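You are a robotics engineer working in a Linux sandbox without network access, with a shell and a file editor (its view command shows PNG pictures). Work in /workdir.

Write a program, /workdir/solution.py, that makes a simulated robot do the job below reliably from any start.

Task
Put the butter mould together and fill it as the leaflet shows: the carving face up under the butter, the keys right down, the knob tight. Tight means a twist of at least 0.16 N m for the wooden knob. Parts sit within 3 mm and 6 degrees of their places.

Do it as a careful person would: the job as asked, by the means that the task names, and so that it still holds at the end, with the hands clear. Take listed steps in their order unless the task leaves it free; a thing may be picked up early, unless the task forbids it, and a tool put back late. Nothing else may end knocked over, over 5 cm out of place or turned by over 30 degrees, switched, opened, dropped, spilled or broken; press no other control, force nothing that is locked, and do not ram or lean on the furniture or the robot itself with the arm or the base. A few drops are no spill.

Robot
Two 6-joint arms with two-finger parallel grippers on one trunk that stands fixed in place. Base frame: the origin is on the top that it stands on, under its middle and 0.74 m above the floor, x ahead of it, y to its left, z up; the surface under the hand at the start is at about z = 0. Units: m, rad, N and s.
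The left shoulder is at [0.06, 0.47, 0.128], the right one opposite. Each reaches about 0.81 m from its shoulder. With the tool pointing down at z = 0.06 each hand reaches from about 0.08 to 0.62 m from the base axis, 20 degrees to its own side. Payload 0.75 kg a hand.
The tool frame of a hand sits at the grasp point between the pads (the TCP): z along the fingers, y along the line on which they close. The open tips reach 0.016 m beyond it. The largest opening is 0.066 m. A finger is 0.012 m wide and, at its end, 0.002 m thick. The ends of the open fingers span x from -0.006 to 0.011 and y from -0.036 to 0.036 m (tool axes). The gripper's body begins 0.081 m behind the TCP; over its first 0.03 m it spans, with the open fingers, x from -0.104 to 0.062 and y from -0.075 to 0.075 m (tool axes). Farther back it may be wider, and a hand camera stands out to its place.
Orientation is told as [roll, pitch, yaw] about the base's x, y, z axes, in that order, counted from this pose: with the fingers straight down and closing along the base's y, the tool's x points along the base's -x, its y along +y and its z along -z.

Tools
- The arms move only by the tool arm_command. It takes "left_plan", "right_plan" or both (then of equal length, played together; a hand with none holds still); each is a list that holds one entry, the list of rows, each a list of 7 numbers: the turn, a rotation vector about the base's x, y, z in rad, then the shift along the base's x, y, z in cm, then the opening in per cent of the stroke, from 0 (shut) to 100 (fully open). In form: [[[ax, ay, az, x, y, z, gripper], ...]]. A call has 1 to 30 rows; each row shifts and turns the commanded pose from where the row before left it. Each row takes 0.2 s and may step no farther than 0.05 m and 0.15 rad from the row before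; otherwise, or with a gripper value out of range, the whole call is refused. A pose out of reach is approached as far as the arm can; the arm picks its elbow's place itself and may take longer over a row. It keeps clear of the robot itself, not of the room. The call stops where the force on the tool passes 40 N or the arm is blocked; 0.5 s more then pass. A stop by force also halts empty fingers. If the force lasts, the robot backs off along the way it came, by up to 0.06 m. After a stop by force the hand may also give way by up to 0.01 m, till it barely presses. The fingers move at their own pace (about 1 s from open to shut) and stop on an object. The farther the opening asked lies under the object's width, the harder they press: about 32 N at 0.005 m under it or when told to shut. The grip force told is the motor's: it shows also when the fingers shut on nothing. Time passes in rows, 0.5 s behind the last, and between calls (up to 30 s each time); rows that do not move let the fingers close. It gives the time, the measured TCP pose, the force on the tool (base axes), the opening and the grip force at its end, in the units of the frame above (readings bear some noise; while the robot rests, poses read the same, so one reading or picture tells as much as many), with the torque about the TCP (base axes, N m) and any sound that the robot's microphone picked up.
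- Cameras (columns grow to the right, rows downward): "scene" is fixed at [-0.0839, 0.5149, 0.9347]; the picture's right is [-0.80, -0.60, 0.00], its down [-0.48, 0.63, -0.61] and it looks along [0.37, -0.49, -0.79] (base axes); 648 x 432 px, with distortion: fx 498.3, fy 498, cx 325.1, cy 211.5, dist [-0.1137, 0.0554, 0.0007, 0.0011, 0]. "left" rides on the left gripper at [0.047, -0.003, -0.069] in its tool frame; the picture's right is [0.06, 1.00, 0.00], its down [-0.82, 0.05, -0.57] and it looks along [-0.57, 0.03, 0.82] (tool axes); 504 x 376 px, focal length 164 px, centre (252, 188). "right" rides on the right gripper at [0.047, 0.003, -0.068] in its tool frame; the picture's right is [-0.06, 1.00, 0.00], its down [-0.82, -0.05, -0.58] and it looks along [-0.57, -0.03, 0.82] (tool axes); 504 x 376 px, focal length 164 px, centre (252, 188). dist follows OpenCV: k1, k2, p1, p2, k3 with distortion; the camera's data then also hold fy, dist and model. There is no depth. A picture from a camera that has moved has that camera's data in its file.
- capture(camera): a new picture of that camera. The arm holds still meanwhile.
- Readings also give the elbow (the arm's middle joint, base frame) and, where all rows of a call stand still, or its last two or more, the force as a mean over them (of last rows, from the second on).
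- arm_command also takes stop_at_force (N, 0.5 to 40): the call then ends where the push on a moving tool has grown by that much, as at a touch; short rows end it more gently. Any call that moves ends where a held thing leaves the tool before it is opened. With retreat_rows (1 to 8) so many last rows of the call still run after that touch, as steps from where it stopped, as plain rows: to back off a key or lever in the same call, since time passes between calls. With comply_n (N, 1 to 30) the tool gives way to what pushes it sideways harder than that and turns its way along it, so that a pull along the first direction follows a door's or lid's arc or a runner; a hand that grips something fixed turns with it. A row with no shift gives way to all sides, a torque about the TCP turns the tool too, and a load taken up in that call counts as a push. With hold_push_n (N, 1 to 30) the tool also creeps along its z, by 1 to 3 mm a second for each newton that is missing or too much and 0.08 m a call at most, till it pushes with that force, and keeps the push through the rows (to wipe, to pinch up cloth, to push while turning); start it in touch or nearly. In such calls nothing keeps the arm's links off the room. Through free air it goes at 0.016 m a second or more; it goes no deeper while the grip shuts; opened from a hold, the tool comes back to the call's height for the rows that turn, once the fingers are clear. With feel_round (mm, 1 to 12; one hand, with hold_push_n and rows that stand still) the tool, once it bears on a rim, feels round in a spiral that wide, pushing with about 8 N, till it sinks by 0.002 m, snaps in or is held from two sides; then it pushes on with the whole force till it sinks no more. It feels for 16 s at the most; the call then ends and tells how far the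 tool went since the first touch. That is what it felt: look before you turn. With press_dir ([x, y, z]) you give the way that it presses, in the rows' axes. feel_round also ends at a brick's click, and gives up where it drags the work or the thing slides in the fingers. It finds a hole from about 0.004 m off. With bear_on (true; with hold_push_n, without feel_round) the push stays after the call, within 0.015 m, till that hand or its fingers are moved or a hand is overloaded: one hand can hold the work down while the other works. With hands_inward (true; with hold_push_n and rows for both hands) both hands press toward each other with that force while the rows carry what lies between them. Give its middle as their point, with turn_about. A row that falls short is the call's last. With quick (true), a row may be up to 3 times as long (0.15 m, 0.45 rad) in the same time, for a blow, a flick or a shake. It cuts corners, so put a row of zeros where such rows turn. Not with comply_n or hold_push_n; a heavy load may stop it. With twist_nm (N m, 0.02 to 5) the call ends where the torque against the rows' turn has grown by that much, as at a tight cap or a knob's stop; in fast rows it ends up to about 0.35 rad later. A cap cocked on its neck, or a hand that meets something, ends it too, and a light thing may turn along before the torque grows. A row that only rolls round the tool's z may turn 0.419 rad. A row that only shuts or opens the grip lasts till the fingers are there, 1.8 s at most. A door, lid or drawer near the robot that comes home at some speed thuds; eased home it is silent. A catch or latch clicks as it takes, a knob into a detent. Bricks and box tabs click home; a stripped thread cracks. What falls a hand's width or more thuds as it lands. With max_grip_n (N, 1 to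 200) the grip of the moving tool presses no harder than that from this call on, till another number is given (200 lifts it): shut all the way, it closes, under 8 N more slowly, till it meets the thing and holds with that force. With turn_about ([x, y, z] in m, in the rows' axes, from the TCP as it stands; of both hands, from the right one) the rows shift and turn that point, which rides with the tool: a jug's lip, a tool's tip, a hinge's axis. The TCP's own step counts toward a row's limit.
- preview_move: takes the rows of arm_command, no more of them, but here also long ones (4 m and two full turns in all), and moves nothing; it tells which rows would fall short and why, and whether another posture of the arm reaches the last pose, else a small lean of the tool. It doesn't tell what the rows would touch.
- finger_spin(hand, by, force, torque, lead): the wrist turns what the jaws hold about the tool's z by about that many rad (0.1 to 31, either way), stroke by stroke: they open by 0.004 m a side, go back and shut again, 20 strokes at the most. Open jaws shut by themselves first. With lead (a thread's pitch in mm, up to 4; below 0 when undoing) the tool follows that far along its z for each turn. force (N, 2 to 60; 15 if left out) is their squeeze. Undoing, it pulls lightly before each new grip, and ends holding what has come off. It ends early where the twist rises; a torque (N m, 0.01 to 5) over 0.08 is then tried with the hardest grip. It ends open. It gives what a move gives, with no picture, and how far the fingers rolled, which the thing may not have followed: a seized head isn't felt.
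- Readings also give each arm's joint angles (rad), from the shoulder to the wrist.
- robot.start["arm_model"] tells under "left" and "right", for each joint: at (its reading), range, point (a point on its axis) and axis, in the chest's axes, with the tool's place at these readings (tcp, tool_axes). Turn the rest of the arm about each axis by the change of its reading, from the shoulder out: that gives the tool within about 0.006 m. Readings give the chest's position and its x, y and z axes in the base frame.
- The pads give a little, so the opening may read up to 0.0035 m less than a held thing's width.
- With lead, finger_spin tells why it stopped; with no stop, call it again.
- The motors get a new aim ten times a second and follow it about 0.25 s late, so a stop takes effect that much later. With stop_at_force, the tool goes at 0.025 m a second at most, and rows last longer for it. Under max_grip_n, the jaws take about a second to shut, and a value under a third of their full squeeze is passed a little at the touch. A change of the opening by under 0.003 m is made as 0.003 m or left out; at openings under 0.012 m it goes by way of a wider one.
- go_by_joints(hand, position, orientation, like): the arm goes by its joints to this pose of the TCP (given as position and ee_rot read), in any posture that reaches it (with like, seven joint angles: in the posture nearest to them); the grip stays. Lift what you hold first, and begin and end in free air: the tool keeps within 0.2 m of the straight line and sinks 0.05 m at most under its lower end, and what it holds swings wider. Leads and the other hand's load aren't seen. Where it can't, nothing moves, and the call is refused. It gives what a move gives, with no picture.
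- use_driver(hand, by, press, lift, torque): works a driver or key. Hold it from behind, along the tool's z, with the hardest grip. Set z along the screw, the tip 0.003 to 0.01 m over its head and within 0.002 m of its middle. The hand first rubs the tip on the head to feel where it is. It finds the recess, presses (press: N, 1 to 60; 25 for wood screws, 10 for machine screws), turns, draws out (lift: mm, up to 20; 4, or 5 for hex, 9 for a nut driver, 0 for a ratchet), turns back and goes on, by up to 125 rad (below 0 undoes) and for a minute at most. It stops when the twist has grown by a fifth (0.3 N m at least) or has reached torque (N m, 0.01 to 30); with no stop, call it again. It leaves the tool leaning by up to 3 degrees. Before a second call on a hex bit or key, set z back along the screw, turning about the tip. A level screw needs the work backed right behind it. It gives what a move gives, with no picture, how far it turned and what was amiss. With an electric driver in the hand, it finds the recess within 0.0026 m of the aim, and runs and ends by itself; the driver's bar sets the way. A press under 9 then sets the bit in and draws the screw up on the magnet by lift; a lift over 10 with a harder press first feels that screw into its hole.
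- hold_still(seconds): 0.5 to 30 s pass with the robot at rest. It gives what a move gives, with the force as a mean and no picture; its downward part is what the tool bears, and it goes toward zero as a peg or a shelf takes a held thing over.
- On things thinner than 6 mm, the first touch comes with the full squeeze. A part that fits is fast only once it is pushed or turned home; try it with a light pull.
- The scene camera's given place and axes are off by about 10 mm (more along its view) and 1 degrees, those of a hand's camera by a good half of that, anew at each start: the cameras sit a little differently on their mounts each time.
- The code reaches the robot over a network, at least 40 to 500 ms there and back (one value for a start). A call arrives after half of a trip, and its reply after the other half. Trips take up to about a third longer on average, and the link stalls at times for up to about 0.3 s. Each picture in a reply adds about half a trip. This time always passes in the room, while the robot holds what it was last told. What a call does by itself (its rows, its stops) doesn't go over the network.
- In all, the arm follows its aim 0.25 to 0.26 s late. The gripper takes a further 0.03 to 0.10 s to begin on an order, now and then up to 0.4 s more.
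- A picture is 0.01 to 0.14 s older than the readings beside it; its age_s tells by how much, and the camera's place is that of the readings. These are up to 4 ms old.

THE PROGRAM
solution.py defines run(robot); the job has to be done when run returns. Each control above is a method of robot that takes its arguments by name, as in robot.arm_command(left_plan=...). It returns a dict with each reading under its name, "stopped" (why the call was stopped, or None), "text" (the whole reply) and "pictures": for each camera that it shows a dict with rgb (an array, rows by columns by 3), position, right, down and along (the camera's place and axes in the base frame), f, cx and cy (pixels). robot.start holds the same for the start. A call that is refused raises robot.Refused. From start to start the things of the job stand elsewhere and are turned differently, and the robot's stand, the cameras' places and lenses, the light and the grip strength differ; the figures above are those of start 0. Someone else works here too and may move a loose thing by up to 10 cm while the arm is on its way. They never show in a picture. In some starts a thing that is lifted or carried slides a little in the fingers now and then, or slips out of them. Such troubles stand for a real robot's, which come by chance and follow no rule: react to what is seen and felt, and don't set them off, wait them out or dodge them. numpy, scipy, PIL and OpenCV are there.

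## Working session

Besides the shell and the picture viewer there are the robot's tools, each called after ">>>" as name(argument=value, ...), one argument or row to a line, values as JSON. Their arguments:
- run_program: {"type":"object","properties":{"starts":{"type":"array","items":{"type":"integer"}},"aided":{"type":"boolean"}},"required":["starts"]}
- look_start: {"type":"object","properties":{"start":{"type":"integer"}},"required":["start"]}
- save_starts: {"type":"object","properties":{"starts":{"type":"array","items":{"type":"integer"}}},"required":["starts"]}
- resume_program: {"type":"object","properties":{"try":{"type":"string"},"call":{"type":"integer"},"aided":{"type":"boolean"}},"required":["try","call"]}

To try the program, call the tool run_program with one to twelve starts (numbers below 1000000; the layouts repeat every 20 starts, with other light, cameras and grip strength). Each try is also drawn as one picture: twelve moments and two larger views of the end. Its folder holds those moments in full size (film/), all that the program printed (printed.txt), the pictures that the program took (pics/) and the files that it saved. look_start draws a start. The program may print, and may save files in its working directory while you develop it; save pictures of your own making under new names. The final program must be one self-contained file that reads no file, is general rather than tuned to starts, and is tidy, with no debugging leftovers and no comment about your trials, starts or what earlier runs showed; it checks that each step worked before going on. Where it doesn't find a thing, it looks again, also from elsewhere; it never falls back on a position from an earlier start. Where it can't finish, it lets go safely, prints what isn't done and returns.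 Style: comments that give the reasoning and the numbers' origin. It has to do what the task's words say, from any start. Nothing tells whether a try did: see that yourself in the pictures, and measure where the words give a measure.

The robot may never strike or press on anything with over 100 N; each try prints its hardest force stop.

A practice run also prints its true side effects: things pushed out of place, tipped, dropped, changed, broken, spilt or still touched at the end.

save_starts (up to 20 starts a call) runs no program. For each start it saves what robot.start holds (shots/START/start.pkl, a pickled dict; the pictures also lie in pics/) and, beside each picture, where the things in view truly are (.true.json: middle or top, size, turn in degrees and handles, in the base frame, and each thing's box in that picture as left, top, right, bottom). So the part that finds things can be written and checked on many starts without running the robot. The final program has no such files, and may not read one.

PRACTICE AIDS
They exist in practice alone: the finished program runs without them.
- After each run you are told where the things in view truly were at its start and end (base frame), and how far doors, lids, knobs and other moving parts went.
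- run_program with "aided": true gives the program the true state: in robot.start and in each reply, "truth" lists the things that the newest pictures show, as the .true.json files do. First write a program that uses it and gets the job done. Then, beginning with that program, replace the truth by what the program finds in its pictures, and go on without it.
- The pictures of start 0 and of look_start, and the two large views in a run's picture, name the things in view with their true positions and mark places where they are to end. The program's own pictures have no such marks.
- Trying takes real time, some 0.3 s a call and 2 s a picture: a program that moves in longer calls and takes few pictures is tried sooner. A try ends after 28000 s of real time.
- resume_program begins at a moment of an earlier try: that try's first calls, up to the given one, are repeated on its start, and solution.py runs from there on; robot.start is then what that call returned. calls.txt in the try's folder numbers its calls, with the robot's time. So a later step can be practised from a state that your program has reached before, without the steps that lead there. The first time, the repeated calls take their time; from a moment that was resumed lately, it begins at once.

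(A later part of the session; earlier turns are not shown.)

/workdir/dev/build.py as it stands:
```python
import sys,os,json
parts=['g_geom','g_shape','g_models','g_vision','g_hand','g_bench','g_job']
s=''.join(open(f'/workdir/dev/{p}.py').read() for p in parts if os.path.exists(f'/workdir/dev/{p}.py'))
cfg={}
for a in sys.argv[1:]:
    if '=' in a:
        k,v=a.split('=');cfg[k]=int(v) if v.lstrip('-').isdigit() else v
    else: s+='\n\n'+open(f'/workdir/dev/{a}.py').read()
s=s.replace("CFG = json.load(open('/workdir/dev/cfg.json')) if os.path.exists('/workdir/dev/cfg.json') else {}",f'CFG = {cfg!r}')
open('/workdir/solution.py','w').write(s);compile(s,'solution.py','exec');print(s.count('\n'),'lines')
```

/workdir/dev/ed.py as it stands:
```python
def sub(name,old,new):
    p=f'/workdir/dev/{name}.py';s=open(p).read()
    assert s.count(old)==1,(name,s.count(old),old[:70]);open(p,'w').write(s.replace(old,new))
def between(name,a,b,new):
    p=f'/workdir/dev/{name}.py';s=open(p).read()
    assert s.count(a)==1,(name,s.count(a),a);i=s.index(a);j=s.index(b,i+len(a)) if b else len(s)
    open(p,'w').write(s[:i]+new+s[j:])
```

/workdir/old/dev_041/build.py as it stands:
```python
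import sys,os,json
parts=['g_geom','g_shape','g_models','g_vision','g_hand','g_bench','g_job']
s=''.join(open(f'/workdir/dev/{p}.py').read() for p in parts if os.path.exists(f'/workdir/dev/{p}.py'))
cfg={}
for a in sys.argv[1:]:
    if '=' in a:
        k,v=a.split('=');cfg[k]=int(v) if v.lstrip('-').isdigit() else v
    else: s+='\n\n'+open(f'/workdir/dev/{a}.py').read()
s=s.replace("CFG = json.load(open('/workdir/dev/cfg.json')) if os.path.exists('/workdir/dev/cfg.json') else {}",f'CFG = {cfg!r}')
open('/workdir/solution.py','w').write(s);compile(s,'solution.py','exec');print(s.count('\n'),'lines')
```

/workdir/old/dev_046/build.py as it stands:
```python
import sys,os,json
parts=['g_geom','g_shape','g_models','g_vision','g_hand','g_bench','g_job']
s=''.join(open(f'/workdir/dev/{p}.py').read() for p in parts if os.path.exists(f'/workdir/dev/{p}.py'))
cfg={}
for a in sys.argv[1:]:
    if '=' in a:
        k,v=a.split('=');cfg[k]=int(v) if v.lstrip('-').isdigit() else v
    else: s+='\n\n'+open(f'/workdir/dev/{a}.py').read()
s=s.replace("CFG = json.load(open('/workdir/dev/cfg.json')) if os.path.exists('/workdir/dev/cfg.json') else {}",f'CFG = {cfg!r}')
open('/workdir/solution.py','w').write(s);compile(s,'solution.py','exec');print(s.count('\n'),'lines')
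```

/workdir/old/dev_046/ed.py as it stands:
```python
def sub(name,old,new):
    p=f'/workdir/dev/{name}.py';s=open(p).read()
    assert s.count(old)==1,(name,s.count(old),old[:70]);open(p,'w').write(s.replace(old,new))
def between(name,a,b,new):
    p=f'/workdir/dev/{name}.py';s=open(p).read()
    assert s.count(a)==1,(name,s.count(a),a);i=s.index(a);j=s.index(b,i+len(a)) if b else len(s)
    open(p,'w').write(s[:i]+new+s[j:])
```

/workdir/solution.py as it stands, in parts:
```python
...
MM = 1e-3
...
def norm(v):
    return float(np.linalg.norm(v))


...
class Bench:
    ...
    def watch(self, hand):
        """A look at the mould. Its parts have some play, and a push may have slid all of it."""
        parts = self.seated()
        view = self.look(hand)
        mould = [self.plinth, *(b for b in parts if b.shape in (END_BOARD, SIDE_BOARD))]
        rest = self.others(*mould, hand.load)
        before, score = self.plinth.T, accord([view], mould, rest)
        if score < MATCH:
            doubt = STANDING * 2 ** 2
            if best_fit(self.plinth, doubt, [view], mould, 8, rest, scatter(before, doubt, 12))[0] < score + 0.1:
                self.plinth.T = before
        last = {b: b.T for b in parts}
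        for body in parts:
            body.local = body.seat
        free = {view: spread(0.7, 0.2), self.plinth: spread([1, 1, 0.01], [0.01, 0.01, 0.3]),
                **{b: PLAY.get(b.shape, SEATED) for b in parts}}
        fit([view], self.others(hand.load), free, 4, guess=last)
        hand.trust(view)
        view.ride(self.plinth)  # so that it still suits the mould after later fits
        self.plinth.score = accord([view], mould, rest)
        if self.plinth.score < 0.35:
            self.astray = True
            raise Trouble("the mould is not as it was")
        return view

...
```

>>> resume_program(
  try="044_start81",
  call=43,
  aided=true,
)

```text
start 81: the program ran to its end; ended at 388 s after 136 calls; force stops 0; side effects: bm print is still touched; picture: runs/047_start81/film.png
truly, at the start (base frame, m): mould plinth middle [0.335, 0.015, 0.011], turned -90.0 degrees; end board middle [0.302, 0.25, 0.045], turned -90.0 degrees; side board middle [0.262, 0.38, 0.041], turned -90.0 degrees; end board middle [0.302, 0.18, 0.045], turned -90.0 degrees; side board middle [0.347, 0.38, 0.041], turned -90.0 degrees; walnut key middle [0.25, -0.155, 0.046], turned -90.0 degrees; walnut key middle [0.25, -0.215, 0.046], turned -90.0 degrees; walnut key middle [0.25, -0.275, 0.046], turned -90.0 degrees; walnut key middle [0.25, -0.335, 0.046], turned -90.0 degrees; carved block middle [0.453, 0.277, 0.016], turned 24.0 degrees; butter block middle [0.365, -0.195, 0.029], turned -90.0 degrees; presser plate middle [0.334, -0.331, 0.032], turned -70.0 degrees; wooden knob middle [0.472, -0.26, 0.027], turned -90.0 degrees; butter board middle [0.362, -0.28, 0.016], turned -90.0 degrees; mould board middle [0.362, 0.31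, 0.011], turned -90.0 degrees; butter mould leaflet middle [0.636, 0.022, 0.133], turned -90.0 degrees
truly, at the end (base frame, m): mould plinth middle [0.334, 0.013, 0.011], turned -90.0 degrees; end board middle [0.334, -0.046, 0.049], turned -90.0 degrees; side board middle [0.262, 0.38, 0.041], turned -90.0 degrees; end board middle [0.334, 0.072, 0.049], turned -90.0 degrees; side board middle [0.347, 0.38, 0.041], turned -90.0 degrees; walnut key middle [0.25, -0.155, 0.046], turned -90.0 degrees; walnut key middle [0.25, -0.215, 0.046], turned -90.0 degrees; walnut key middle [0.25, -0.275, 0.046], turned -90.0 degrees; walnut key middle [0.25, -0.335, 0.046], turned -90.0 degrees; carved block middle [0.216, 0.476, 0.204], turned -177.0 degrees; butter block middle [0.365, -0.195, 0.029], turned -90.0 degrees; presser plate middle [0.334, -0.331, 0.032], turned -70.0 degrees; wooden knob middle [0.472, -0.26, 0.027], turned -90.0 degrees; mould board middle [0.362, 0.31, 0.011], turned -90.0 degrees; butter mould leaflet middle [0.636, 0.022, 0.133], turned -90.0 degrees; butter board middle [0.362, -0.28, 0.016], turned -90.0 degrees
Trouble: the mould is not as it was.
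Trouble: the carved block does not pass between the end boards.
Trouble: the end board is not in its seat.
Trouble: the right arm was stopped in row 7 (right hand): the held thing left the tool; the commanded pose is now the measured one.
1:end@43 ! 2:mould@58 3:end@66 4:end@90 5:carved@122 ! 6:review@140 ! 7:review@150 8:end@152 ! 9:search@165 10:review@179 t 388 cpu 23
```

```bash
cd /workdir; grep -v "^      \(en\|si\|ke\|ca\|bu\)" runs/047_start81/log.txt | sed -E 's/ +/ /g' | grep -A12 "plinth was\|mould found" | cut -c1-200 | head -64
```

```text
[53 115s] plinth was [357.31 3.24 0. ] -3.1182989468472315
[54 120s] travel l off [ 2.09 -3.5 60.4 ] [-5.56 -3.11 -0.07] q2 1.38 tw -0.02 w 55.1
[55 120s] true end [0.309, 0.016, 0.146] -73.0 6;
[55 120s] look#3 0.47 left [ 0. -0. -0. 0. -0. -0.]
 load 0.81 at [ 0.77 -62.86 89.43] [-6.19 -1.69 -0.09] tips [-0.22 -1. 55.92] [-15.4 -0.34 0.09]
[55 120s] wide plinth 0.00 to 0.26 at [ 1.63 -2.79 0. -0. -0. -14.59]
 mould 0.19 at [0. 0. 0.]
 now [ -0.33 -63.04 89.03] [-6.19 -1.77 -0.27]
[55 120s] TROUBLE the mould is not as it was
[56 122s] grip 0 -> 55.1 30.1
[57 124s] move l off [-1.51 0.19 -2.36] [ 0.35 -0.01 -0.1 ] q2 1.27 tw -0.03 w 55.1
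[58 125s] ===== 2 mould
[59 130s] travel l off [-0.11 0.23 0.59] [0.21 0.02 0.02] q2 2.18 tw -0.05 w 55.1
--
[66 151s] mould found [357.3 3.75 -0.08] -3.081020562636139
[66 151s] ===== 3 end board
[67 158s] travel r off [-1.68 -0. 2.35] [-0.02 -0.42 0.02] q2 2.08 tw 0.02 w 66.0
[68 163s] travel l off [-0.05 -4.64 59.66] [-5.19 -2.57 0.2 ] q2 0.90 tw 0.01 w 55.1
[69 163s] true end [0.333, -0.047, 0.142] -90.0 8;
[69 163s] look#7 0.79 left [-0.01 0.04 0.07 0.69 0.06 -0.28]
 load 0.81 at [ 0.2 -66.63 85.78] [-7.18 -3.19 0.54] tips [-0.12 -0.24 60.08] [-13.3 0.1 -0.16]
 mould 0.86 at [ 38.88 -59.65 -17.27]
 now [ 0.24 -66.68 85.77] [-7.17 -3.19 0.61]
[70 167s] bring miss [0.35 0.18 1.09] now [ -0.35 -59.18 27.91] [ 0.28 -0.15 -0.15] trim [0. 0. 0.]
[71 167s] true end [0.334, -0.044, 0.085] -90.0 0;
[71 167s] look#8 0.77 left [-0.01 -0.04 0.07 1.17 0.28 0.6 ]
 load 0.80 at [ -0.61 -59.04 28.34] [ 0.35 -0.16 -0.06] tips [-0.13 -0.24 60.1 ] [-13.3 0.1 -0.16]
--
[132 267s] plinth was [357.62 3.4 -0.08] -3.195813609211663
[133 272s] travel l off [ 0.6 -1.15 0.4 ] [-0.2 -0.38 0.11] q2 1.37 tw -0.02 w 54.1
[134 272s] true carved [0.357, -0.012, 0.138] 84.0 27;
[134 272s] look#27 0.43 left [-0. -0. -0. -0. 0. 0.]
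 load 0.81 at [ 0.78 -7.08 111.5 ] [-27.04 -0.42 0.08] tips [0.39 8.62 2.81] [-9.66 0.07 -0.01]
[134 272s] wide plinth 0.00 to 0.45 at [-13.04 15.12 0. 0. 0. -2.32]
 mould 0.51 at [ 45.9 -69.32 -25.52]
 now [ 17.19 -19.24 111.55] [-26.97 -0.94 2.55]
[135 275s] bring miss [0.01 0.25 1.01] now [-0.01 -5.97 90.07] [-26.79 -0.04 0.03] trim [0. 0. 0.]
[136 275s] true carved [0.342, 0.003, 0.117] 82.0 27;
[136 275s] look#28 0.35 left [-0. -0. -0. -0. 0. 0.]
 load 0.85 at [-0.17 -6.65 90.06] [-26.84 -0.16 -0.02] tips [0.39 8.62 2.81] [-9.66 0.07 -0.01]
[136 275s] wide plinth 0.00 to 0.37 at [-7.5 9.84 -0. 0. 0. 4.34]
```

```bash
cd /workdir && grep -h -A1 "wide plinth" runs/03[678]_*/log.txt runs/04[14]_*/log.txt | sed -E 's/ +/ /g' | grep -v "^--" | paste - - | sed -E 's/\[[0-9]+ [0-9]+s\] wide plinth 0.00 to//' | cut -c1-110 | head -40; grep -h "^      mould" runs/04[14]_*/log.txt | awk '{b=int($2*20)/20; h[b]++} END{for(k in h) print k,h[k]}' | sort -n | tr '\n' ';'
```

```text
 0.71 at [-0.5 0.28 0.01 0.02 0. 1.23]	 mould 0.72 at [-4.33 -0.93 0.83]
 0.41 at [ 0.5 -0.1 0. -0. -0. -0.55]	 mould 0.48 at [-0.23 1.27 0.11]
 0.64 at [-0.34 2.06 0. -0.02 -0. 0.6 ]	 mould 0.77 at [2.27 1.8 0.75]
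 0.59 at [-0.38 -2.02 -0.01 0.01 0. -0.46]	 mould 0.80 at [1.82 1.21 0.39]
 0.39 at [ 0.98 -0.31 0.01 0.01 -0.01 -0.66]	 mould 0.43 at [ 0.27 -0.5 0.26]
 0.74 at [-0.64 7.37 0. -0.01 0.01 0.81]	 mould 0.77 at [1.37 7.11 1. ]
 0.40 at [ 0.1 -0.01 0. -0. -0. -0.13]	 mould 0.48 at [ 0.07 0.78 -0. ]
 0.41 at [-1.02 0.19 -0. -0.01 0.02 0.29]	 mould 0.46 at [-1.09 0.73 0.03]
 0.54 at [-1.91 1.34 -0. -0.01 -0. -0.46]	 mould 0.71 at [-0.1 1.05 -0.28]
 0.54 at [ 0.25 -1.79 0.01 0.01 0.01 0.97]	 mould 0.73 at [-0.47 1.11 -0.29]
 0.50 at [-0.04 0.81 0.03 -0.01 0.02 -0.27]	 mould 0.50 at [ 0.7 -0.74 0.11]
 0.47 at [-1.06 2.98 0.01 -0. -0.01 1.02]	 mould 0.64 at [-1.03 1.9 0.72]
 0.60 at [-0.67 1.29 0.02 0.01 -0. 0.22]	 mould 0.73 at [1.46 1.37 0.47]
 0.44 at [-5.6 -3.49 -0. -0. -0.01 1.79]	 mould 0.55 at [-9.12 -2.36 3.44]
 0.36 at [-0.25 -0.07 -0. 0. -0. -0.12]	 mould 0.40 at [-0.57 -0.12 -0.24]
 0.67 at [ 0.19 1.85 0.03 -0.03 0. -0.04]	 mould 0.71 at [-0.03 1.12 -0.22]
 0.52 at [-0.58 2.47 -0. -0.01 -0.01 -0.39]	 mould 0.56 at [ 0.08 0.84 -0.18]
 0.48 at [ 1.09 3.63 0. -0.01 0.01 -0.87]	 mould 0.56 at [-1.56 1.32 -0.26]
 0.54 at [ 0.12 -4.51 0. -0.01 0. -0.06]	 mould 0.72 at [-1.57 -1.08 -0.27]
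 0.73 at [-0.1 0.99 0.02 -0.01 0.01 -0.2 ]	 mould 0.77 at [ 0.56 0.34 -0.04]
 0.47 at [ 0.56 3.54 -0.01 0. -0. 0.44]	 mould 0.50 at [ 0.6 -1.58 0.08]
 0.45 at [-2.42 5.78 0.01 -0. 0. -4.47]	 mould 0.47 at [ 0.76 0.26 -0.06]
0.4 1;0.45 1;0.5 2;0.55 9;0.6 20;0.65 50;0.7 243;0.75 885;0.8 1009;0.85 66;
```

```bash
cd /workdir && python3 - <<'EOF'
exec(open('/workdir/dev/ed.py').read())
sub('g_bench','''        if self.plinth.score < 0.35:
''','''        # A push slides it by a few mm; a longer way must be seen clearly.
        if self.plinth.score < (0.35 if norm((self.plinth.T - before)[:3, 3]) < 6 * MM else 0.65):
''')
EOF
python3 dev/build.py && awk 'length>120' solution.py | wc -l && grep -c "open(\|pickle\|truth" solution.py; cp -r dev old/dev_048
```

```text
1970 lines
0
1
```

>>> run_program(
  starts=[100,101,102,103,104,105,106,107,108,109],
  aided=false,
)

```text
start 100: the program ran to its end; ended at 1483 s after 728 calls; force stops 0; side effects: none; picture: runs/048_start100/film.png
truly, at the start (base frame, m): mould plinth middle [0.335, -0.085, 0.011], turned -90.0 degrees; end board middle [0.302, 0.15, 0.045], turned -90.0 degrees; side board middle [0.262, 0.28, 0.041], turned -90.0 degrees; end board middle [0.157, 0.078, 0.035], turned -81.0 degrees; side board middle [0.347, 0.28, 0.041], turned -90.0 degrees; walnut key middle [0.25, -0.255, 0.046], turned -90.0 degrees; walnut key middle [0.25, -0.315, 0.046], turned -90.0 degrees; walnut key middle [0.25, -0.375, 0.046], turned -90.0 degrees; walnut key middle [0.25, -0.435, 0.046], turned -90.0 degrees; carved block middle [0.497, 0.34, 0.016], turned -54.0 degrees; butter block middle [0.365, -0.295, 0.029], turned -90.0 degrees; presser plate middle [0.462, -0.497, 0.032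], turned -163.0 degrees; wooden knob middle [0.472, -0.36, 0.027], turned -90.0 degrees; mould board middle [0.362, 0.21, 0.011], turned -90.0 degrees; butter mould leaflet middle [0.638, -0.063, 0.133], turned -90.0 degrees; butter board middle [0.362, -0.38, 0.016], turned -90.0 degrees
truly, at the end (base frame, m): mould plinth middle [0.332, -0.082, 0.011], turned -89.0 degrees; end board middle [0.332, -0.141, 0.049], turned -90.0 degrees; side board middle [0.367, -0.081, 0.053], turned -90.0 degrees; end board middle [0.331, -0.023, 0.049], turned -90.0 degrees; side board middle [0.297, -0.082, 0.053], turned -90.0 degrees; walnut key middle [0.382, -0.022, 0.066], turned -90.0 degrees; walnut key middle [0.281, -0.023, 0.066], turned 90.0 degrees; walnut key middle [0.383, -0.141, 0.066], turned -90.0 degrees; walnut key middle [0.282, -0.141, 0.066], turned 90.0 degrees; carved block middle [0.332, -0.082, 0.028], turned 91.0 degrees; butter block middle [0.333, -0.082, 0.053], turned -89.0 degrees; presser plate middle [0.332, -0.081, 0.094], turned 89.0 degrees; wooden knob middle [0.332, -0.081, 0.121], turned 138.0 degrees; butter board middle [0.362, -0.38, 0.016], turned -90.0 degrees; mould board middle [0.362, 0.21, 0.011], turned -90.0 degrees
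Trouble: the right arm was stopped in row 13 (right hand): the held thing left the tool; the commanded pose is now the measured one.
The mould is together and filled, and the knob is tight.

start 101: the program ran to its end; ended at 1408 s after 707 calls; force stops 0; side effects: none; picture: runs/048_start101/film.png
truly, at the start (base frame, m): mould plinth middle [0.335, 0.015, 0.011], turned -90.0 degrees; end board middle [0.302, 0.25, 0.045], turned -90.0 degrees; side board middle [0.262, 0.38, 0.041], turned -90.0 degrees; end board middle [0.302, 0.18, 0.045], turned -90.0 degrees; side board middle [0.347, 0.38, 0.041], turned -90.0 degrees; walnut key middle [0.25, -0.155, 0.046], turned -90.0 degrees; walnut key middle [0.25, -0.215, 0.046], turned -90.0 degrees; walnut key middle [0.25, -0.275, 0.046], turned -90.0 degrees; walnut key middle [0.25, -0.335, 0.046], turned -90.0 degrees; carved block middle [0.453, 0.277, 0.016], turned 24.0 degrees; butter block middle [0.365, -0.195, 0.029], turned -90.0 degrees; presser plate middle [0.334, -0.331, 0.032], turned -70.0 degrees; wooden knob middle [0.472, -0.26, 0.027], turned -90.0 degrees; butter board middle [0.362, -0.28, 0.016], turned -90.0 degrees; mould board middle [0.362, 0.31, 0.011], turned -90.0 degrees; butter mould leaflet middle [0.636, 0.022, 0.133], turned -90.0 degrees
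truly, at the end (base frame, m): mould plinth middle [0.336, 0.013, 0.011], turned -90.0 degrees; end board middle [0.336, -0.046, 0.049], turned -90.0 degrees; side board middle [0.37, 0.013, 0.053], turned -90.0 degrees; end board middle [0.336, 0.072, 0.049], turned -90.0 degrees; side board middle [0.301, 0.013, 0.053], turned -90.0 degrees; walnut key middle [0.386, 0.072, 0.066], turned -91.0 degrees; walnut key middle [0.286, 0.072, 0.066], turned 90.0 degrees; walnut key middle [0.386, -0.046, 0.066], turned -90.0 degrees; walnut key middle [0.285, -0.046, 0.066], turned 90.0 degrees; presser plate middle [0.335, 0.012, 0.094], turned -91.0 degrees; wooden knob middle [0.335, 0.012, 0.121], turned 97.0 degrees; mould board middle [0.362, 0.31, 0.011], turned -90.0 degrees; butter board middle [0.362, -0.28, 0.016], turned -90.0 degrees
The mould is together and filled, and the knob is tight.

start 102: the program ran to its end; ended at 1258 s after 693 calls; force stops 0; side effects: none; picture: runs/048_start102/film.png
truly, at the start (base frame, m): mould plinth middle [0.335, 0.015, 0.011], turned -90.0 degrees; end board middle [0.305, 0.32, 0.045], turned 179.0 degrees; side board middle [0.262, 0.38, 0.041], turned -90.0 degrees; end board middle [0.302, 0.18, 0.045], turned -90.0 degrees; side board middle [0.347, 0.38, 0.041], turned -90.0 degrees; walnut key middle [0.251, -0.155, 0.046], turned -90.0 degrees; walnut key middle [0.25, -0.215, 0.046], turned -90.0 degrees; walnut key middle [0.25, -0.275, 0.046], turned -90.0 degrees; walnut key middle [0.25, -0.335, 0.046], turned -90.0 degrees; carved block middle [0.481, 0.382, 0.016], turned -49.0 degrees; butter block middle [0.365, -0.195, 0.029], turned -90.0 degrees; presser plate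 middle [0.459, -0.379, 0.032], turned -164.0 degrees; wooden knob middle [0.44, -0.26, 0.027], turned 25.0 degrees; mould board middle [0.362, 0.31, 0.011], turned -90.0 degrees; butter board middle [0.362, -0.28, 0.016], turned -90.0 degrees; butter mould leaflet middle [0.635, 0.015, 0.133], turned -90.0 degrees
truly, at the end (base frame, m): mould plinth middle [0.334, 0.017, 0.011], turned -90.0 degrees; end board middle [0.334, -0.042, 0.049], turned -90.0 degrees; side board middle [0.369, 0.017, 0.053], turned -90.0 degrees; end board middle [0.334, 0.076, 0.049], turned -90.0 degrees; side board middle [0.299, 0.018, 0.053], turned -90.0 degrees; walnut key middle [0.385, 0.077, 0.066], turned -90.0 degrees; walnut key middle [0.284, 0.077, 0.066], turned 89.0 degrees; walnut key middle [0.384, -0.042, 0.066], turned -91.0 degrees; walnut key middle [0.283, -0.042, 0.066], turned 90.0 degrees; butter block middle [0.334, 0.017, 0.053], turned -90.0 degrees; presser plate middle [0.335, 0.019, 0.094], turned -91.0 degrees; wooden knob middle [0.335, 0.019, 0.121], turned -149.0 degrees; mould board middle [0.361, 0.31, 0.011], turned -90.0 degrees; butter board middle [0.362, -0.28, 0.016], turned -90.0 degrees
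The mould is together and filled, and the knob is tight.

start 103: the program ran to its end; ended at 1246 s after 677 calls; force stops 0; side effects: none; picture: runs/048_start103/film.png
truly, at the start (base frame, m): mould plinth middle [0.335, 0.015, 0.011], turned -90.0 degrees; end board middle [0.302, 0.25, 0.045], turned -90.0 degrees; side board middle [0.262, 0.38, 0.041], turned -90.0 degrees; end board middle [0.218, 0.166, 0.045], turned -91.0 degrees; side board middle [0.347, 0.38, 0.041], turned -90.0 degrees; walnut key middle [0.251, -0.155, 0.046], turned -90.0 degrees; walnut key middle [0.25, -0.215, 0.046], turned -90.0 degrees; walnut key middle [0.25, -0.275, 0.046], turned -90.0 degrees; walnut key middle [0.25, -0.335, 0.046], turned -90.0 degrees; carved block middle [0.488, 0.328, 0.016], turned 37.0 degrees; butter block middle [0.463, -0.162, 0.029], turned 114.0 degrees; presser plate middle [0.389, -0.431, 0.032], turned -168.0 degrees; wooden knob middle [0.472, -0.26, 0.027], turned -90.0 degrees; mould board middle [0.362, 0.31, 0.011], turned -90.0 degrees; butter board middle [0.362, -0.28, 0.016], turned -90.0 degrees; butter mould leaflet middle [0.635, 0.015, 0.133], turned -90.0 degrees
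truly, at the end (base frame, m): mould plinth middle [0.335, 0.017, 0.011], turned -90.0 degrees; end board middle [0.334, -0.042, 0.049], turned -90.0 degrees; side board middle [0.369, 0.018, 0.053], turned -90.0 degrees; end board middle [0.335, 0.076, 0.049], turned -90.0 degrees; side board middle [0.3, 0.018, 0.053], turned -90.0 degrees; walnut key middle [0.385, 0.076, 0.066], turned -91.0 degrees; walnut key middle [0.285, 0.076, 0.066], turned 90.0 degrees; walnut key middle [0.385, -0.041, 0.066], turned -90.0 degrees; walnut key middle [0.284, -0.041, 0.066], turned 90.0 degrees; presser plate middle [0.335, 0.017, 0.094], turned -91.0 degrees; wooden knob middle [0.335, 0.017, 0.121], turned 96.0 degrees; mould board middle [0.362, 0.31, 0.011], turned -90.0 degrees; butter board middle [0.361, -0.281, 0.016], turned -90.0 degrees
The mould is together and filled, and the knob is tight.

start 104: the program ran to its end; ended at 1353 s after 752 calls; force stops 0; side effects: none; picture: runs/048_start104/film.png
truly, at the start (base frame, m): mould plinth middle [0.335, 0.015, 0.011], turned -90.0 degrees; end board middle [0.302, 0.25, 0.045], turned -90.0 degrees; side board middle [0.262, 0.38, 0.041], turned -90.0 degrees; end board middle [0.302, 0.345, 0.045], turned -3.0 degrees; side board middle [0.347, 0.38, 0.041], turned -90.0 degrees; walnut key middle [0.251, -0.155, 0.046], turned -90.0 degrees; walnut key middle [0.25, -0.215, 0.046], turned -90.0 degrees; walnut key middle [0.25, -0.275, 0.046], turned -90.0 degrees; walnut key middle [0.25, -0.335, 0.046], turned -90.0 degrees; carved block middle [0.479, 0.311, 0.016], turned -25.0 degrees; butter block middle [0.422, -0.161, 0.029], turned 15.0 degrees; presser plate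 middle [0.502, -0.324, 0.032], turned -180.0 degrees; wooden knob middle [0.472, -0.26, 0.027], turned -90.0 degrees; mould board middle [0.362, 0.31, 0.011], turned -90.0 degrees; butter board middle [0.362, -0.28, 0.016], turned -90.0 degrees; butter mould leaflet middle [0.635, 0.015, 0.133], turned -90.0 degrees
truly, at the end (base frame, m): mould plinth middle [0.326, 0.019, 0.011], turned -92.0 degrees; end board middle [0.324, -0.04, 0.049], turned -92.0 degrees; side board middle [0.36, 0.018, 0.053], turned 88.0 degrees; end board middle [0.328, 0.078, 0.049], turned -92.0 degrees; side board middle [0.291, 0.021, 0.053], turned -92.0 degrees; walnut key middle [0.378, 0.076, 0.066], turned -92.0 degrees; walnut key middle [0.277, 0.08, 0.066], turned 88.0 degrees; walnut key middle [0.374, -0.042, 0.066], turned -93.0 degrees; walnut key middle [0.273, -0.038, 0.066], turned 88.0 degrees; butter block middle [0.327, 0.017, 0.053], turned 88.0 degrees; presser plate middle [0.326, 0.02, 0.094], turned -93.0 degrees; wooden knob middle [0.326, 0.02, 0.121], turned 99.0 degrees; mould board middle [0.362, 0.31, 0.011], turned -90.0 degrees; butter board middle [0.362, -0.28, 0.016], turned -90.0 degrees
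Trouble: the side board does not go in.
The mould is together and filled, and the knob is tight.

start 105: the program ran to its end; ended at 1699 s after 967 calls; force stops 0; side effects: none; picture: runs/048_start105/film.png
truly, at the start (base frame, m): mould plinth middle [0.335, 0.015, 0.011], turned -90.0 degrees; end board middle [0.301, 0.412, 0.045], turned 2.0 degrees; side board middle [0.262, 0.38, 0.041], turned -90.0 degrees; end board middle [0.302, 0.18, 0.045], turned -90.0 degrees; side board middle [0.347, 0.38, 0.041], turned -90.0 degrees; walnut key middle [0.251, -0.155, 0.046], turned -90.0 degrees; walnut key middle [0.25, -0.215, 0.046], turned -90.0 degrees; walnut key middle [0.25, -0.275, 0.046], turned -90.0 degrees; walnut key middle [0.25, -0.335, 0.046], turned -90.0 degrees; carved block middle [0.482, 0.341, 0.016], turned 61.0 degrees; butter block middle [0.472, -0.088, 0.027], turned 88.0 degrees; presser plate middle [0.385, -0.388, 0.032], turned -15.0 degrees; wooden knob middle [0.472, -0.26, 0.027], turned -90.0 degrees; mould board middle [0.362, 0.31, 0.011], turned -90.0 degrees; butter board middle [0.362, -0.28, 0.016], turned -90.0 degrees; butter mould leaflet middle [0.635, 0.015, 0.133], turned -90.0 degrees
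truly, at the end (base frame, m): mould plinth middle [0.334, 0.018, 0.011], turned -89.0 degrees; end board middle [0.335, -0.041, 0.049], turned -90.0 degrees; side board middle [0.369, 0.018, 0.053], turned -90.0 degrees; end board middle [0.334, 0.077, 0.049], turned -90.0 degrees; side board middle [0.3, 0.018, 0.053], turned -90.0 degrees; walnut key middle [0.25, -0.155, 0.046], turned -90.0 degrees; walnut key middle [0.385, 0.078, 0.066], turned -90.0 degrees; walnut key middle [0.284, 0.078, 0.066], turned 90.0 degrees; walnut key middle [0.385, -0.041, 0.066], turned -90.0 degrees; carved block middle [0.334, 0.019, 0.028], turned -90.0 degrees; butter block middle [0.472, -0.088, 0.027], turned 88.0 degrees; presser plate middle [0.385, -0.388, 0.032], turned -15.0 degrees; wooden knob middle [0.472, -0.26, 0.027], turned -90.0 degrees; mould board middle [0.362, 0.31, 0.011], turned -90.0 degrees; butter board middle [0.362, -0.28, 0.016], turned -90.0 degrees
Trouble: the key is not where it was.
Trouble: the key does not go right down.
Trouble: the key does not go right down.
Trouble: the key does not go right down.
Trouble: the key does not go right down.
Trouble: the key does not go right down.
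Trouble: the key does not go right down.
Trouble: the key does not go right down.
Trouble: the key does not go right down.
Trouble: the key does not go right down.
Trouble: the key does not go right down.
Trouble: the key does not go right down.
Trouble: there is no way to take the key.
Trouble: there is no way to take the key.
Trouble: there is no way to take the key.
Trouble: there is no way to take the key.
Trouble: there is no way to take the key.
Trouble: there is no way to take the key.
Trouble: there is no way to take the key.
Trouble: there is no way to take the key.
Not done: key, butter, presser, knob.

start 106: the program ran to its end; ended at 2993 s after 1341 calls; force stops 0; side effects: bm knob is still touched; picture: runs/048_start106/film.png
truly, at the start (base frame, m): mould plinth middle [0.335, 0.015, 0.011], turned -90.0 degrees; end board middle [0.302, 0.25, 0.045], turned -90.0 degrees; side board middle [0.262, 0.38, 0.041], turned -90.0 degrees; end board middle [0.302, 0.18, 0.045], turned -90.0 degrees; side board middle [0.347, 0.38, 0.041], turned -90.0 degrees; walnut key middle [0.251, -0.155, 0.046], turned -90.0 degrees; walnut key middle [0.25, -0.215, 0.046], turned -90.0 degrees; walnut key middle [0.25, -0.275, 0.046], turned -90.0 degrees; walnut key middle [0.25, -0.335, 0.046], turned -90.0 degrees; carved block middle [0.506, 0.388, 0.016], turned -148.0 degrees; butter block middle [0.428, -0.164, 0.029], turned -70.0 degrees; presser plate middle [0.502, -0.345, 0.032], turned 24.0 degrees; wooden knob middle [0.472, -0.26, 0.027], turned -90.0 degrees; mould board middle [0.362, 0.31, 0.011], turned -90.0 degrees; butter board middle [0.362, -0.28, 0.016], turned -90.0 degrees; butter mould leaflet middle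 [0.635, 0.015, 0.133], turned -90.0 degrees
truly, at the end (base frame, m): mould plinth middle [0.335, 0.016, 0.011], turned -90.0 degrees; end board middle [0.335, -0.042, 0.049], turned -90.0 degrees; side board middle [0.3, 0.017, 0.053], turned -90.0 degrees; end board middle [0.335, 0.076, 0.049], turned -90.0 degrees; side board middle [0.37, 0.017, 0.053], turned -90.0 degrees; walnut key middle [0.386, 0.077, 0.066], turned -90.0 degrees; walnut key middle [0.285, 0.077, 0.066], turned 90.0 degrees; walnut key middle [0.386, -0.042, 0.066], turned -90.0 degrees; walnut key middle [0.284, -0.042, 0.066], turned 90.0 degrees; presser plate middle [0.337, 0.019, 0.094], turned 90.0 degrees; wooden knob middle [0.271, 0.472, 0.196], turned 86.0 degrees; mould board middle [0.362, 0.31, 0.011], turned -90.0 degrees; butter board middle [0.362, -0.28, 0.016], turned -90.0 degrees
Trouble: the knob does not go in.
Trouble: the knob does not go in.
Trouble: the left arm cannot reach [ 0.46 -0.26  0.07].
Trouble: the knob does not go in.
Trouble: the left arm cannot reach [ 0.46 -0.26  0.07].
Trouble: the knob does not go in.
Trouble: the left arm cannot reach [ 0.46 -0.26  0.08].
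Trouble: the left arm cannot reach [ 0.46 -0.26  0.08].
Trouble: the left arm cannot reach [ 0.46 -0.26  0.08].
Trouble: the left arm cannot reach [ 0.46 -0.26  0.08].
Trouble: the left arm cannot reach [ 0.46 -0.26  0.08].
Trouble: the left arm cannot reach [ 0.46 -0.26  0.08].
Trouble: the left arm cannot reach [ 0.46 -0.26  0.08].
Trouble: the left arm cannot reach [ 0.46 -0.26  0.08].
Trouble: the left arm cannot reach [ 0.46 -0.26  0.08].
Trouble: the left arm cannot reach [ 0.46 -0.26  0.08].
Trouble: the left arm cannot reach [ 0.46 -0.26  0.08].
Trouble: the left arm cannot reach [ 0.46 -0.26  0.08].
Trouble: the left arm cannot reach [ 0.46 -0.26  0.08].
Trouble: the left arm cannot reach [ 0.46 -0.26  0.08].
Not done: knob.

start 107: the program ran to its end; ended at 1414 s after 744 calls; force stops 0; side effects: none; picture: runs/048_start107/film.png
truly, at the start (base frame, m): mould plinth middle [0.335, -0.085, 0.011], turned -90.0 degrees; end board middle [0.302, 0.15, 0.045], turned -90.0 degrees; side board middle [0.262, 0.28, 0.041], turned -90.0 degrees; end board middle [0.302, 0.08, 0.045], turned -90.0 degrees; side board middle [0.347, 0.28, 0.041], turned -90.0 degrees; walnut key middle [0.251, -0.255, 0.046], turned -90.0 degrees; walnut key middle [0.25, -0.315, 0.046], turned -90.0 degrees; walnut key middle [0.25, -0.375, 0.046], turned -90.0 degrees; walnut key middle [0.25, -0.435, 0.046], turned -90.0 degrees; carved block middle [0.45, 0.304, 0.016], turned 81.0 degrees; butter block middle [0.344, -0.247, 0.029], turned -18.0 degrees; presser plate middle [0.374, -0.519, 0.032], turned -103.0 degrees; wooden knob middle [0.396, -0.359, 0.027], turned 143.0 degrees; mould board middle [0.362, 0.21, 0.011], turned -90.0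 degrees; butter board middle [0.362, -0.38, 0.016], turned -90.0 degrees; butter mould leaflet middle [0.635, -0.085, 0.133], turned -90.0 degrees
truly, at the end (base frame, m): mould plinth middle [0.332, -0.076, 0.011], turned -89.0 degrees; end board middle [0.333, -0.134, 0.049], turned -89.0 degrees; side board middle [0.367, -0.074, 0.053], turned -89.0 degrees; end board middle [0.331, -0.016, 0.049], turned -89.0 degrees; side board middle [0.297, -0.076, 0.053], turned -89.0 degrees; walnut key middle [0.382, -0.015, 0.066], turned -89.0 degrees; walnut key middle [0.28, -0.016, 0.066], turned 91.0 degrees; walnut key middle [0.282, -0.135, 0.066], turned 91.0 degrees; carved block middle [0.332, -0.076, 0.028], turned 91.0 degrees; butter block middle [0.333, -0.075, 0.053], turned -90.0 degrees; presser plate middle [0.332, -0.074, 0.094], turned -91.0 degrees; wooden knob middle [0.332, -0.074, 0.121], turned 15.0 degrees; butter board middle [0.362, -0.38, 0.016], turned -90.0 degrees; mould board middle [0.362, 0.211, 0.011], turned -90.0 degrees
The mould is together and filled, and the knob is tight.

start 108: the program ran to its end; ended at 1222 s after 685 calls; force stops 0; side effects: none; picture: runs/048_start108/film.png
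truly, at the start (base frame, m): mould plinth middle [0.335, 0.015, 0.011], turned -90.0 degrees; end board middle [0.302, 0.25, 0.045], turned -90.0 degrees; side board middle [0.262, 0.38, 0.041], turned -90.0 degrees; end board middle [0.293, 0.161, 0.045], turned -104.0 degrees; side board middle [0.347, 0.38, 0.041], turned -90.0 degrees; walnut key middle [0.251, -0.155, 0.046], turned -90.0 degrees; walnut key middle [0.25, -0.215, 0.046], turned -90.0 degrees; walnut key middle [0.25, -0.275, 0.046], turned -90.0 degrees; walnut key middle [0.25, -0.335, 0.046], turned -90.0 degrees; carved block middle [0.449, 0.244, 0.016], turned -61.0 degrees; butter block middle [0.371, -0.163, 0.029], turned 2.0 degrees; presser plate middle [0.361, -0.32, 0.032], turned 25.0 degrees; wooden knob middle [0.455, -0.267, 0.027], turned -52.0 degrees; mould board middle [0.362, 0.31, 0.011], turned -90.0 degrees; butter board middle [0.362, -0.28, 0.016], turned -90.0 degrees; butter mould leaflet middle [0.635, 0.015, 0.133], turned -90.0 degrees
truly, at the end (base frame, m): mould plinth middle [0.336, 0.014, 0.011], turned -90.0 degrees; end board middle [0.335, -0.046, 0.049], turned -90.0 degrees; side board middle [0.37, 0.013, 0.053], turned -91.0 degrees; end board middle [0.336, 0.073, 0.049], turned -90.0 degrees; side board middle [0.301, 0.014, 0.053], turned -90.0 degrees; walnut key middle [0.387, 0.073, 0.066], turned -91.0 degrees; walnut key middle [0.285, 0.073, 0.066], turned 90.0 degrees; walnut key middle [0.385, -0.045, 0.066], turned -90.0 degrees; walnut key middle [0.285, -0.046, 0.066], turned 90.0 degrees; presser plate middle [0.335, 0.013, 0.094], turned 88.0 degrees; wooden knob middle [0.335, 0.013, 0.121], turned 143.0 degrees; mould board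 middle [0.362, 0.31, 0.011], turned -90.0 degrees; butter board middle [0.362, -0.28, 0.016], turned -90.0 degrees
Trouble: the presser is not where it was.
The mould is together and filled, and the knob is tight.

start 109: the program ran to its end; ended at 1610 s after 872 calls; force stops 0; side effects: none; picture: runs/048_start109/film.png
truly, at the start (base frame, m): mould plinth middle [0.335, -0.085, 0.011], turned -90.0 degrees; end board middle [0.302, 0.15, 0.045], turned -90.0 degrees; side board middle [0.262, 0.28, 0.041], turned -90.0 degrees; end board middle [0.22, 0.358, 0.045], turned 173.0 degrees; side board middle [0.347, 0.28, 0.041], turned -90.0 degrees; walnut key middle [0.251, -0.255, 0.046], turned -90.0 degrees; walnut key middle [0.25, -0.315, 0.046], turned -90.0 degrees; walnut key middle [0.25, -0.375, 0.046], turned -90.0 degrees; walnut key middle [0.25, -0.435, 0.046], turned -90.0 degrees; carved block middle [0.455, 0.205, 0.016], turned -96.0 degrees; butter block middle [0.464, -0.269, 0.029], turned 92.0 degrees; presser plate middle [0.328, -0.543, 0.032], turned -115.0 degrees; wooden knob middle [0.386, -0.362, 0.027], turned 60.0 degrees; mould board middle [0.362, 0.21, 0.011], turned -90.0 degrees; butter board middle [0.362, -0.38, 0.016], turned -90.0 degrees; butter mould leaflet middle [0.635, -0.085, 0.133], turned -90.0 degrees
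truly, at the end (base frame, m): mould plinth middle [0.317, -0.076, 0.011], turned -88.0 degrees; end board middle [0.318, -0.134, 0.049], turned -89.0 degrees; side board middle [0.352, -0.074, 0.053], turned 91.0 degrees; end board middle [0.315, -0.016, 0.049], turned 91.0 degrees; side board middle [0.282, -0.076, 0.053], turned -89.0 degrees; walnut key middle [0.366, -0.014, 0.066], turned -89.0 degrees; walnut key middle [0.265, -0.017, 0.066], turned 91.0 degrees; walnut key middle [0.369, -0.133, 0.066], turned -89.0 degrees; walnut key middle [0.267, -0.135, 0.066], turned 91.0 degrees; carved block middle [0.318, -0.076, 0.028], turned -88.0 degrees; butter block middle [0.319, -0.074, 0.053], turned 91.0 degrees; presser plate middle [0.317, -0.075, 0.094], turned -90.0 degrees; wooden knob middle [0.317, -0.075, 0.121], turned 63.0 degrees; butter board middle [0.362, -0.38, 0.016], turned -90.0 degrees; mould board middle [0.362, 0.212, 0.011], turned -90.0 degrees
Trouble: the side board does not slide home.
Trouble: the right arm was stopped in row 11 (right hand): the held thing left the tool; the commanded pose is now the measured one.
The mould is together and filled, and the knob is tight.
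```

```bash
cd /workdir; ls runs/048_start105 runs/048_start105/pics | head -20; ls runs/048_start105/pics | wc -l; ls runs/048_start106/pics | wc -l; ls runs/048_start105/pics | tail -3; cat runs/048_start105/pics/$(ls runs/048_start105/pics | grep json | tail -1) | head -c 900
```

```text
runs/048_start105:
calls.txt
film
film.png
pics
printed.txt
solution.py

runs/048_start105/pics:
000_left.json
000_left.png
000_right.json
000_right.png
000_scene.json
000_scene.png
008_left.json
008_left.png
010_left.json
010_left.png
013_left.json
468
554
996_right.png
998_right.json
998_right.png
{"position": [0.2693, 0.017, 0.2187], "right": [0.071, 0.9871, 0.1434], "down": [0.7944, -0.1429, 0.5904], "along": [0.6032, 0.072, -0.7943], "f": 163.5, "cx": 252.0, "cy": 188.0, "age_s": 0.032}
```

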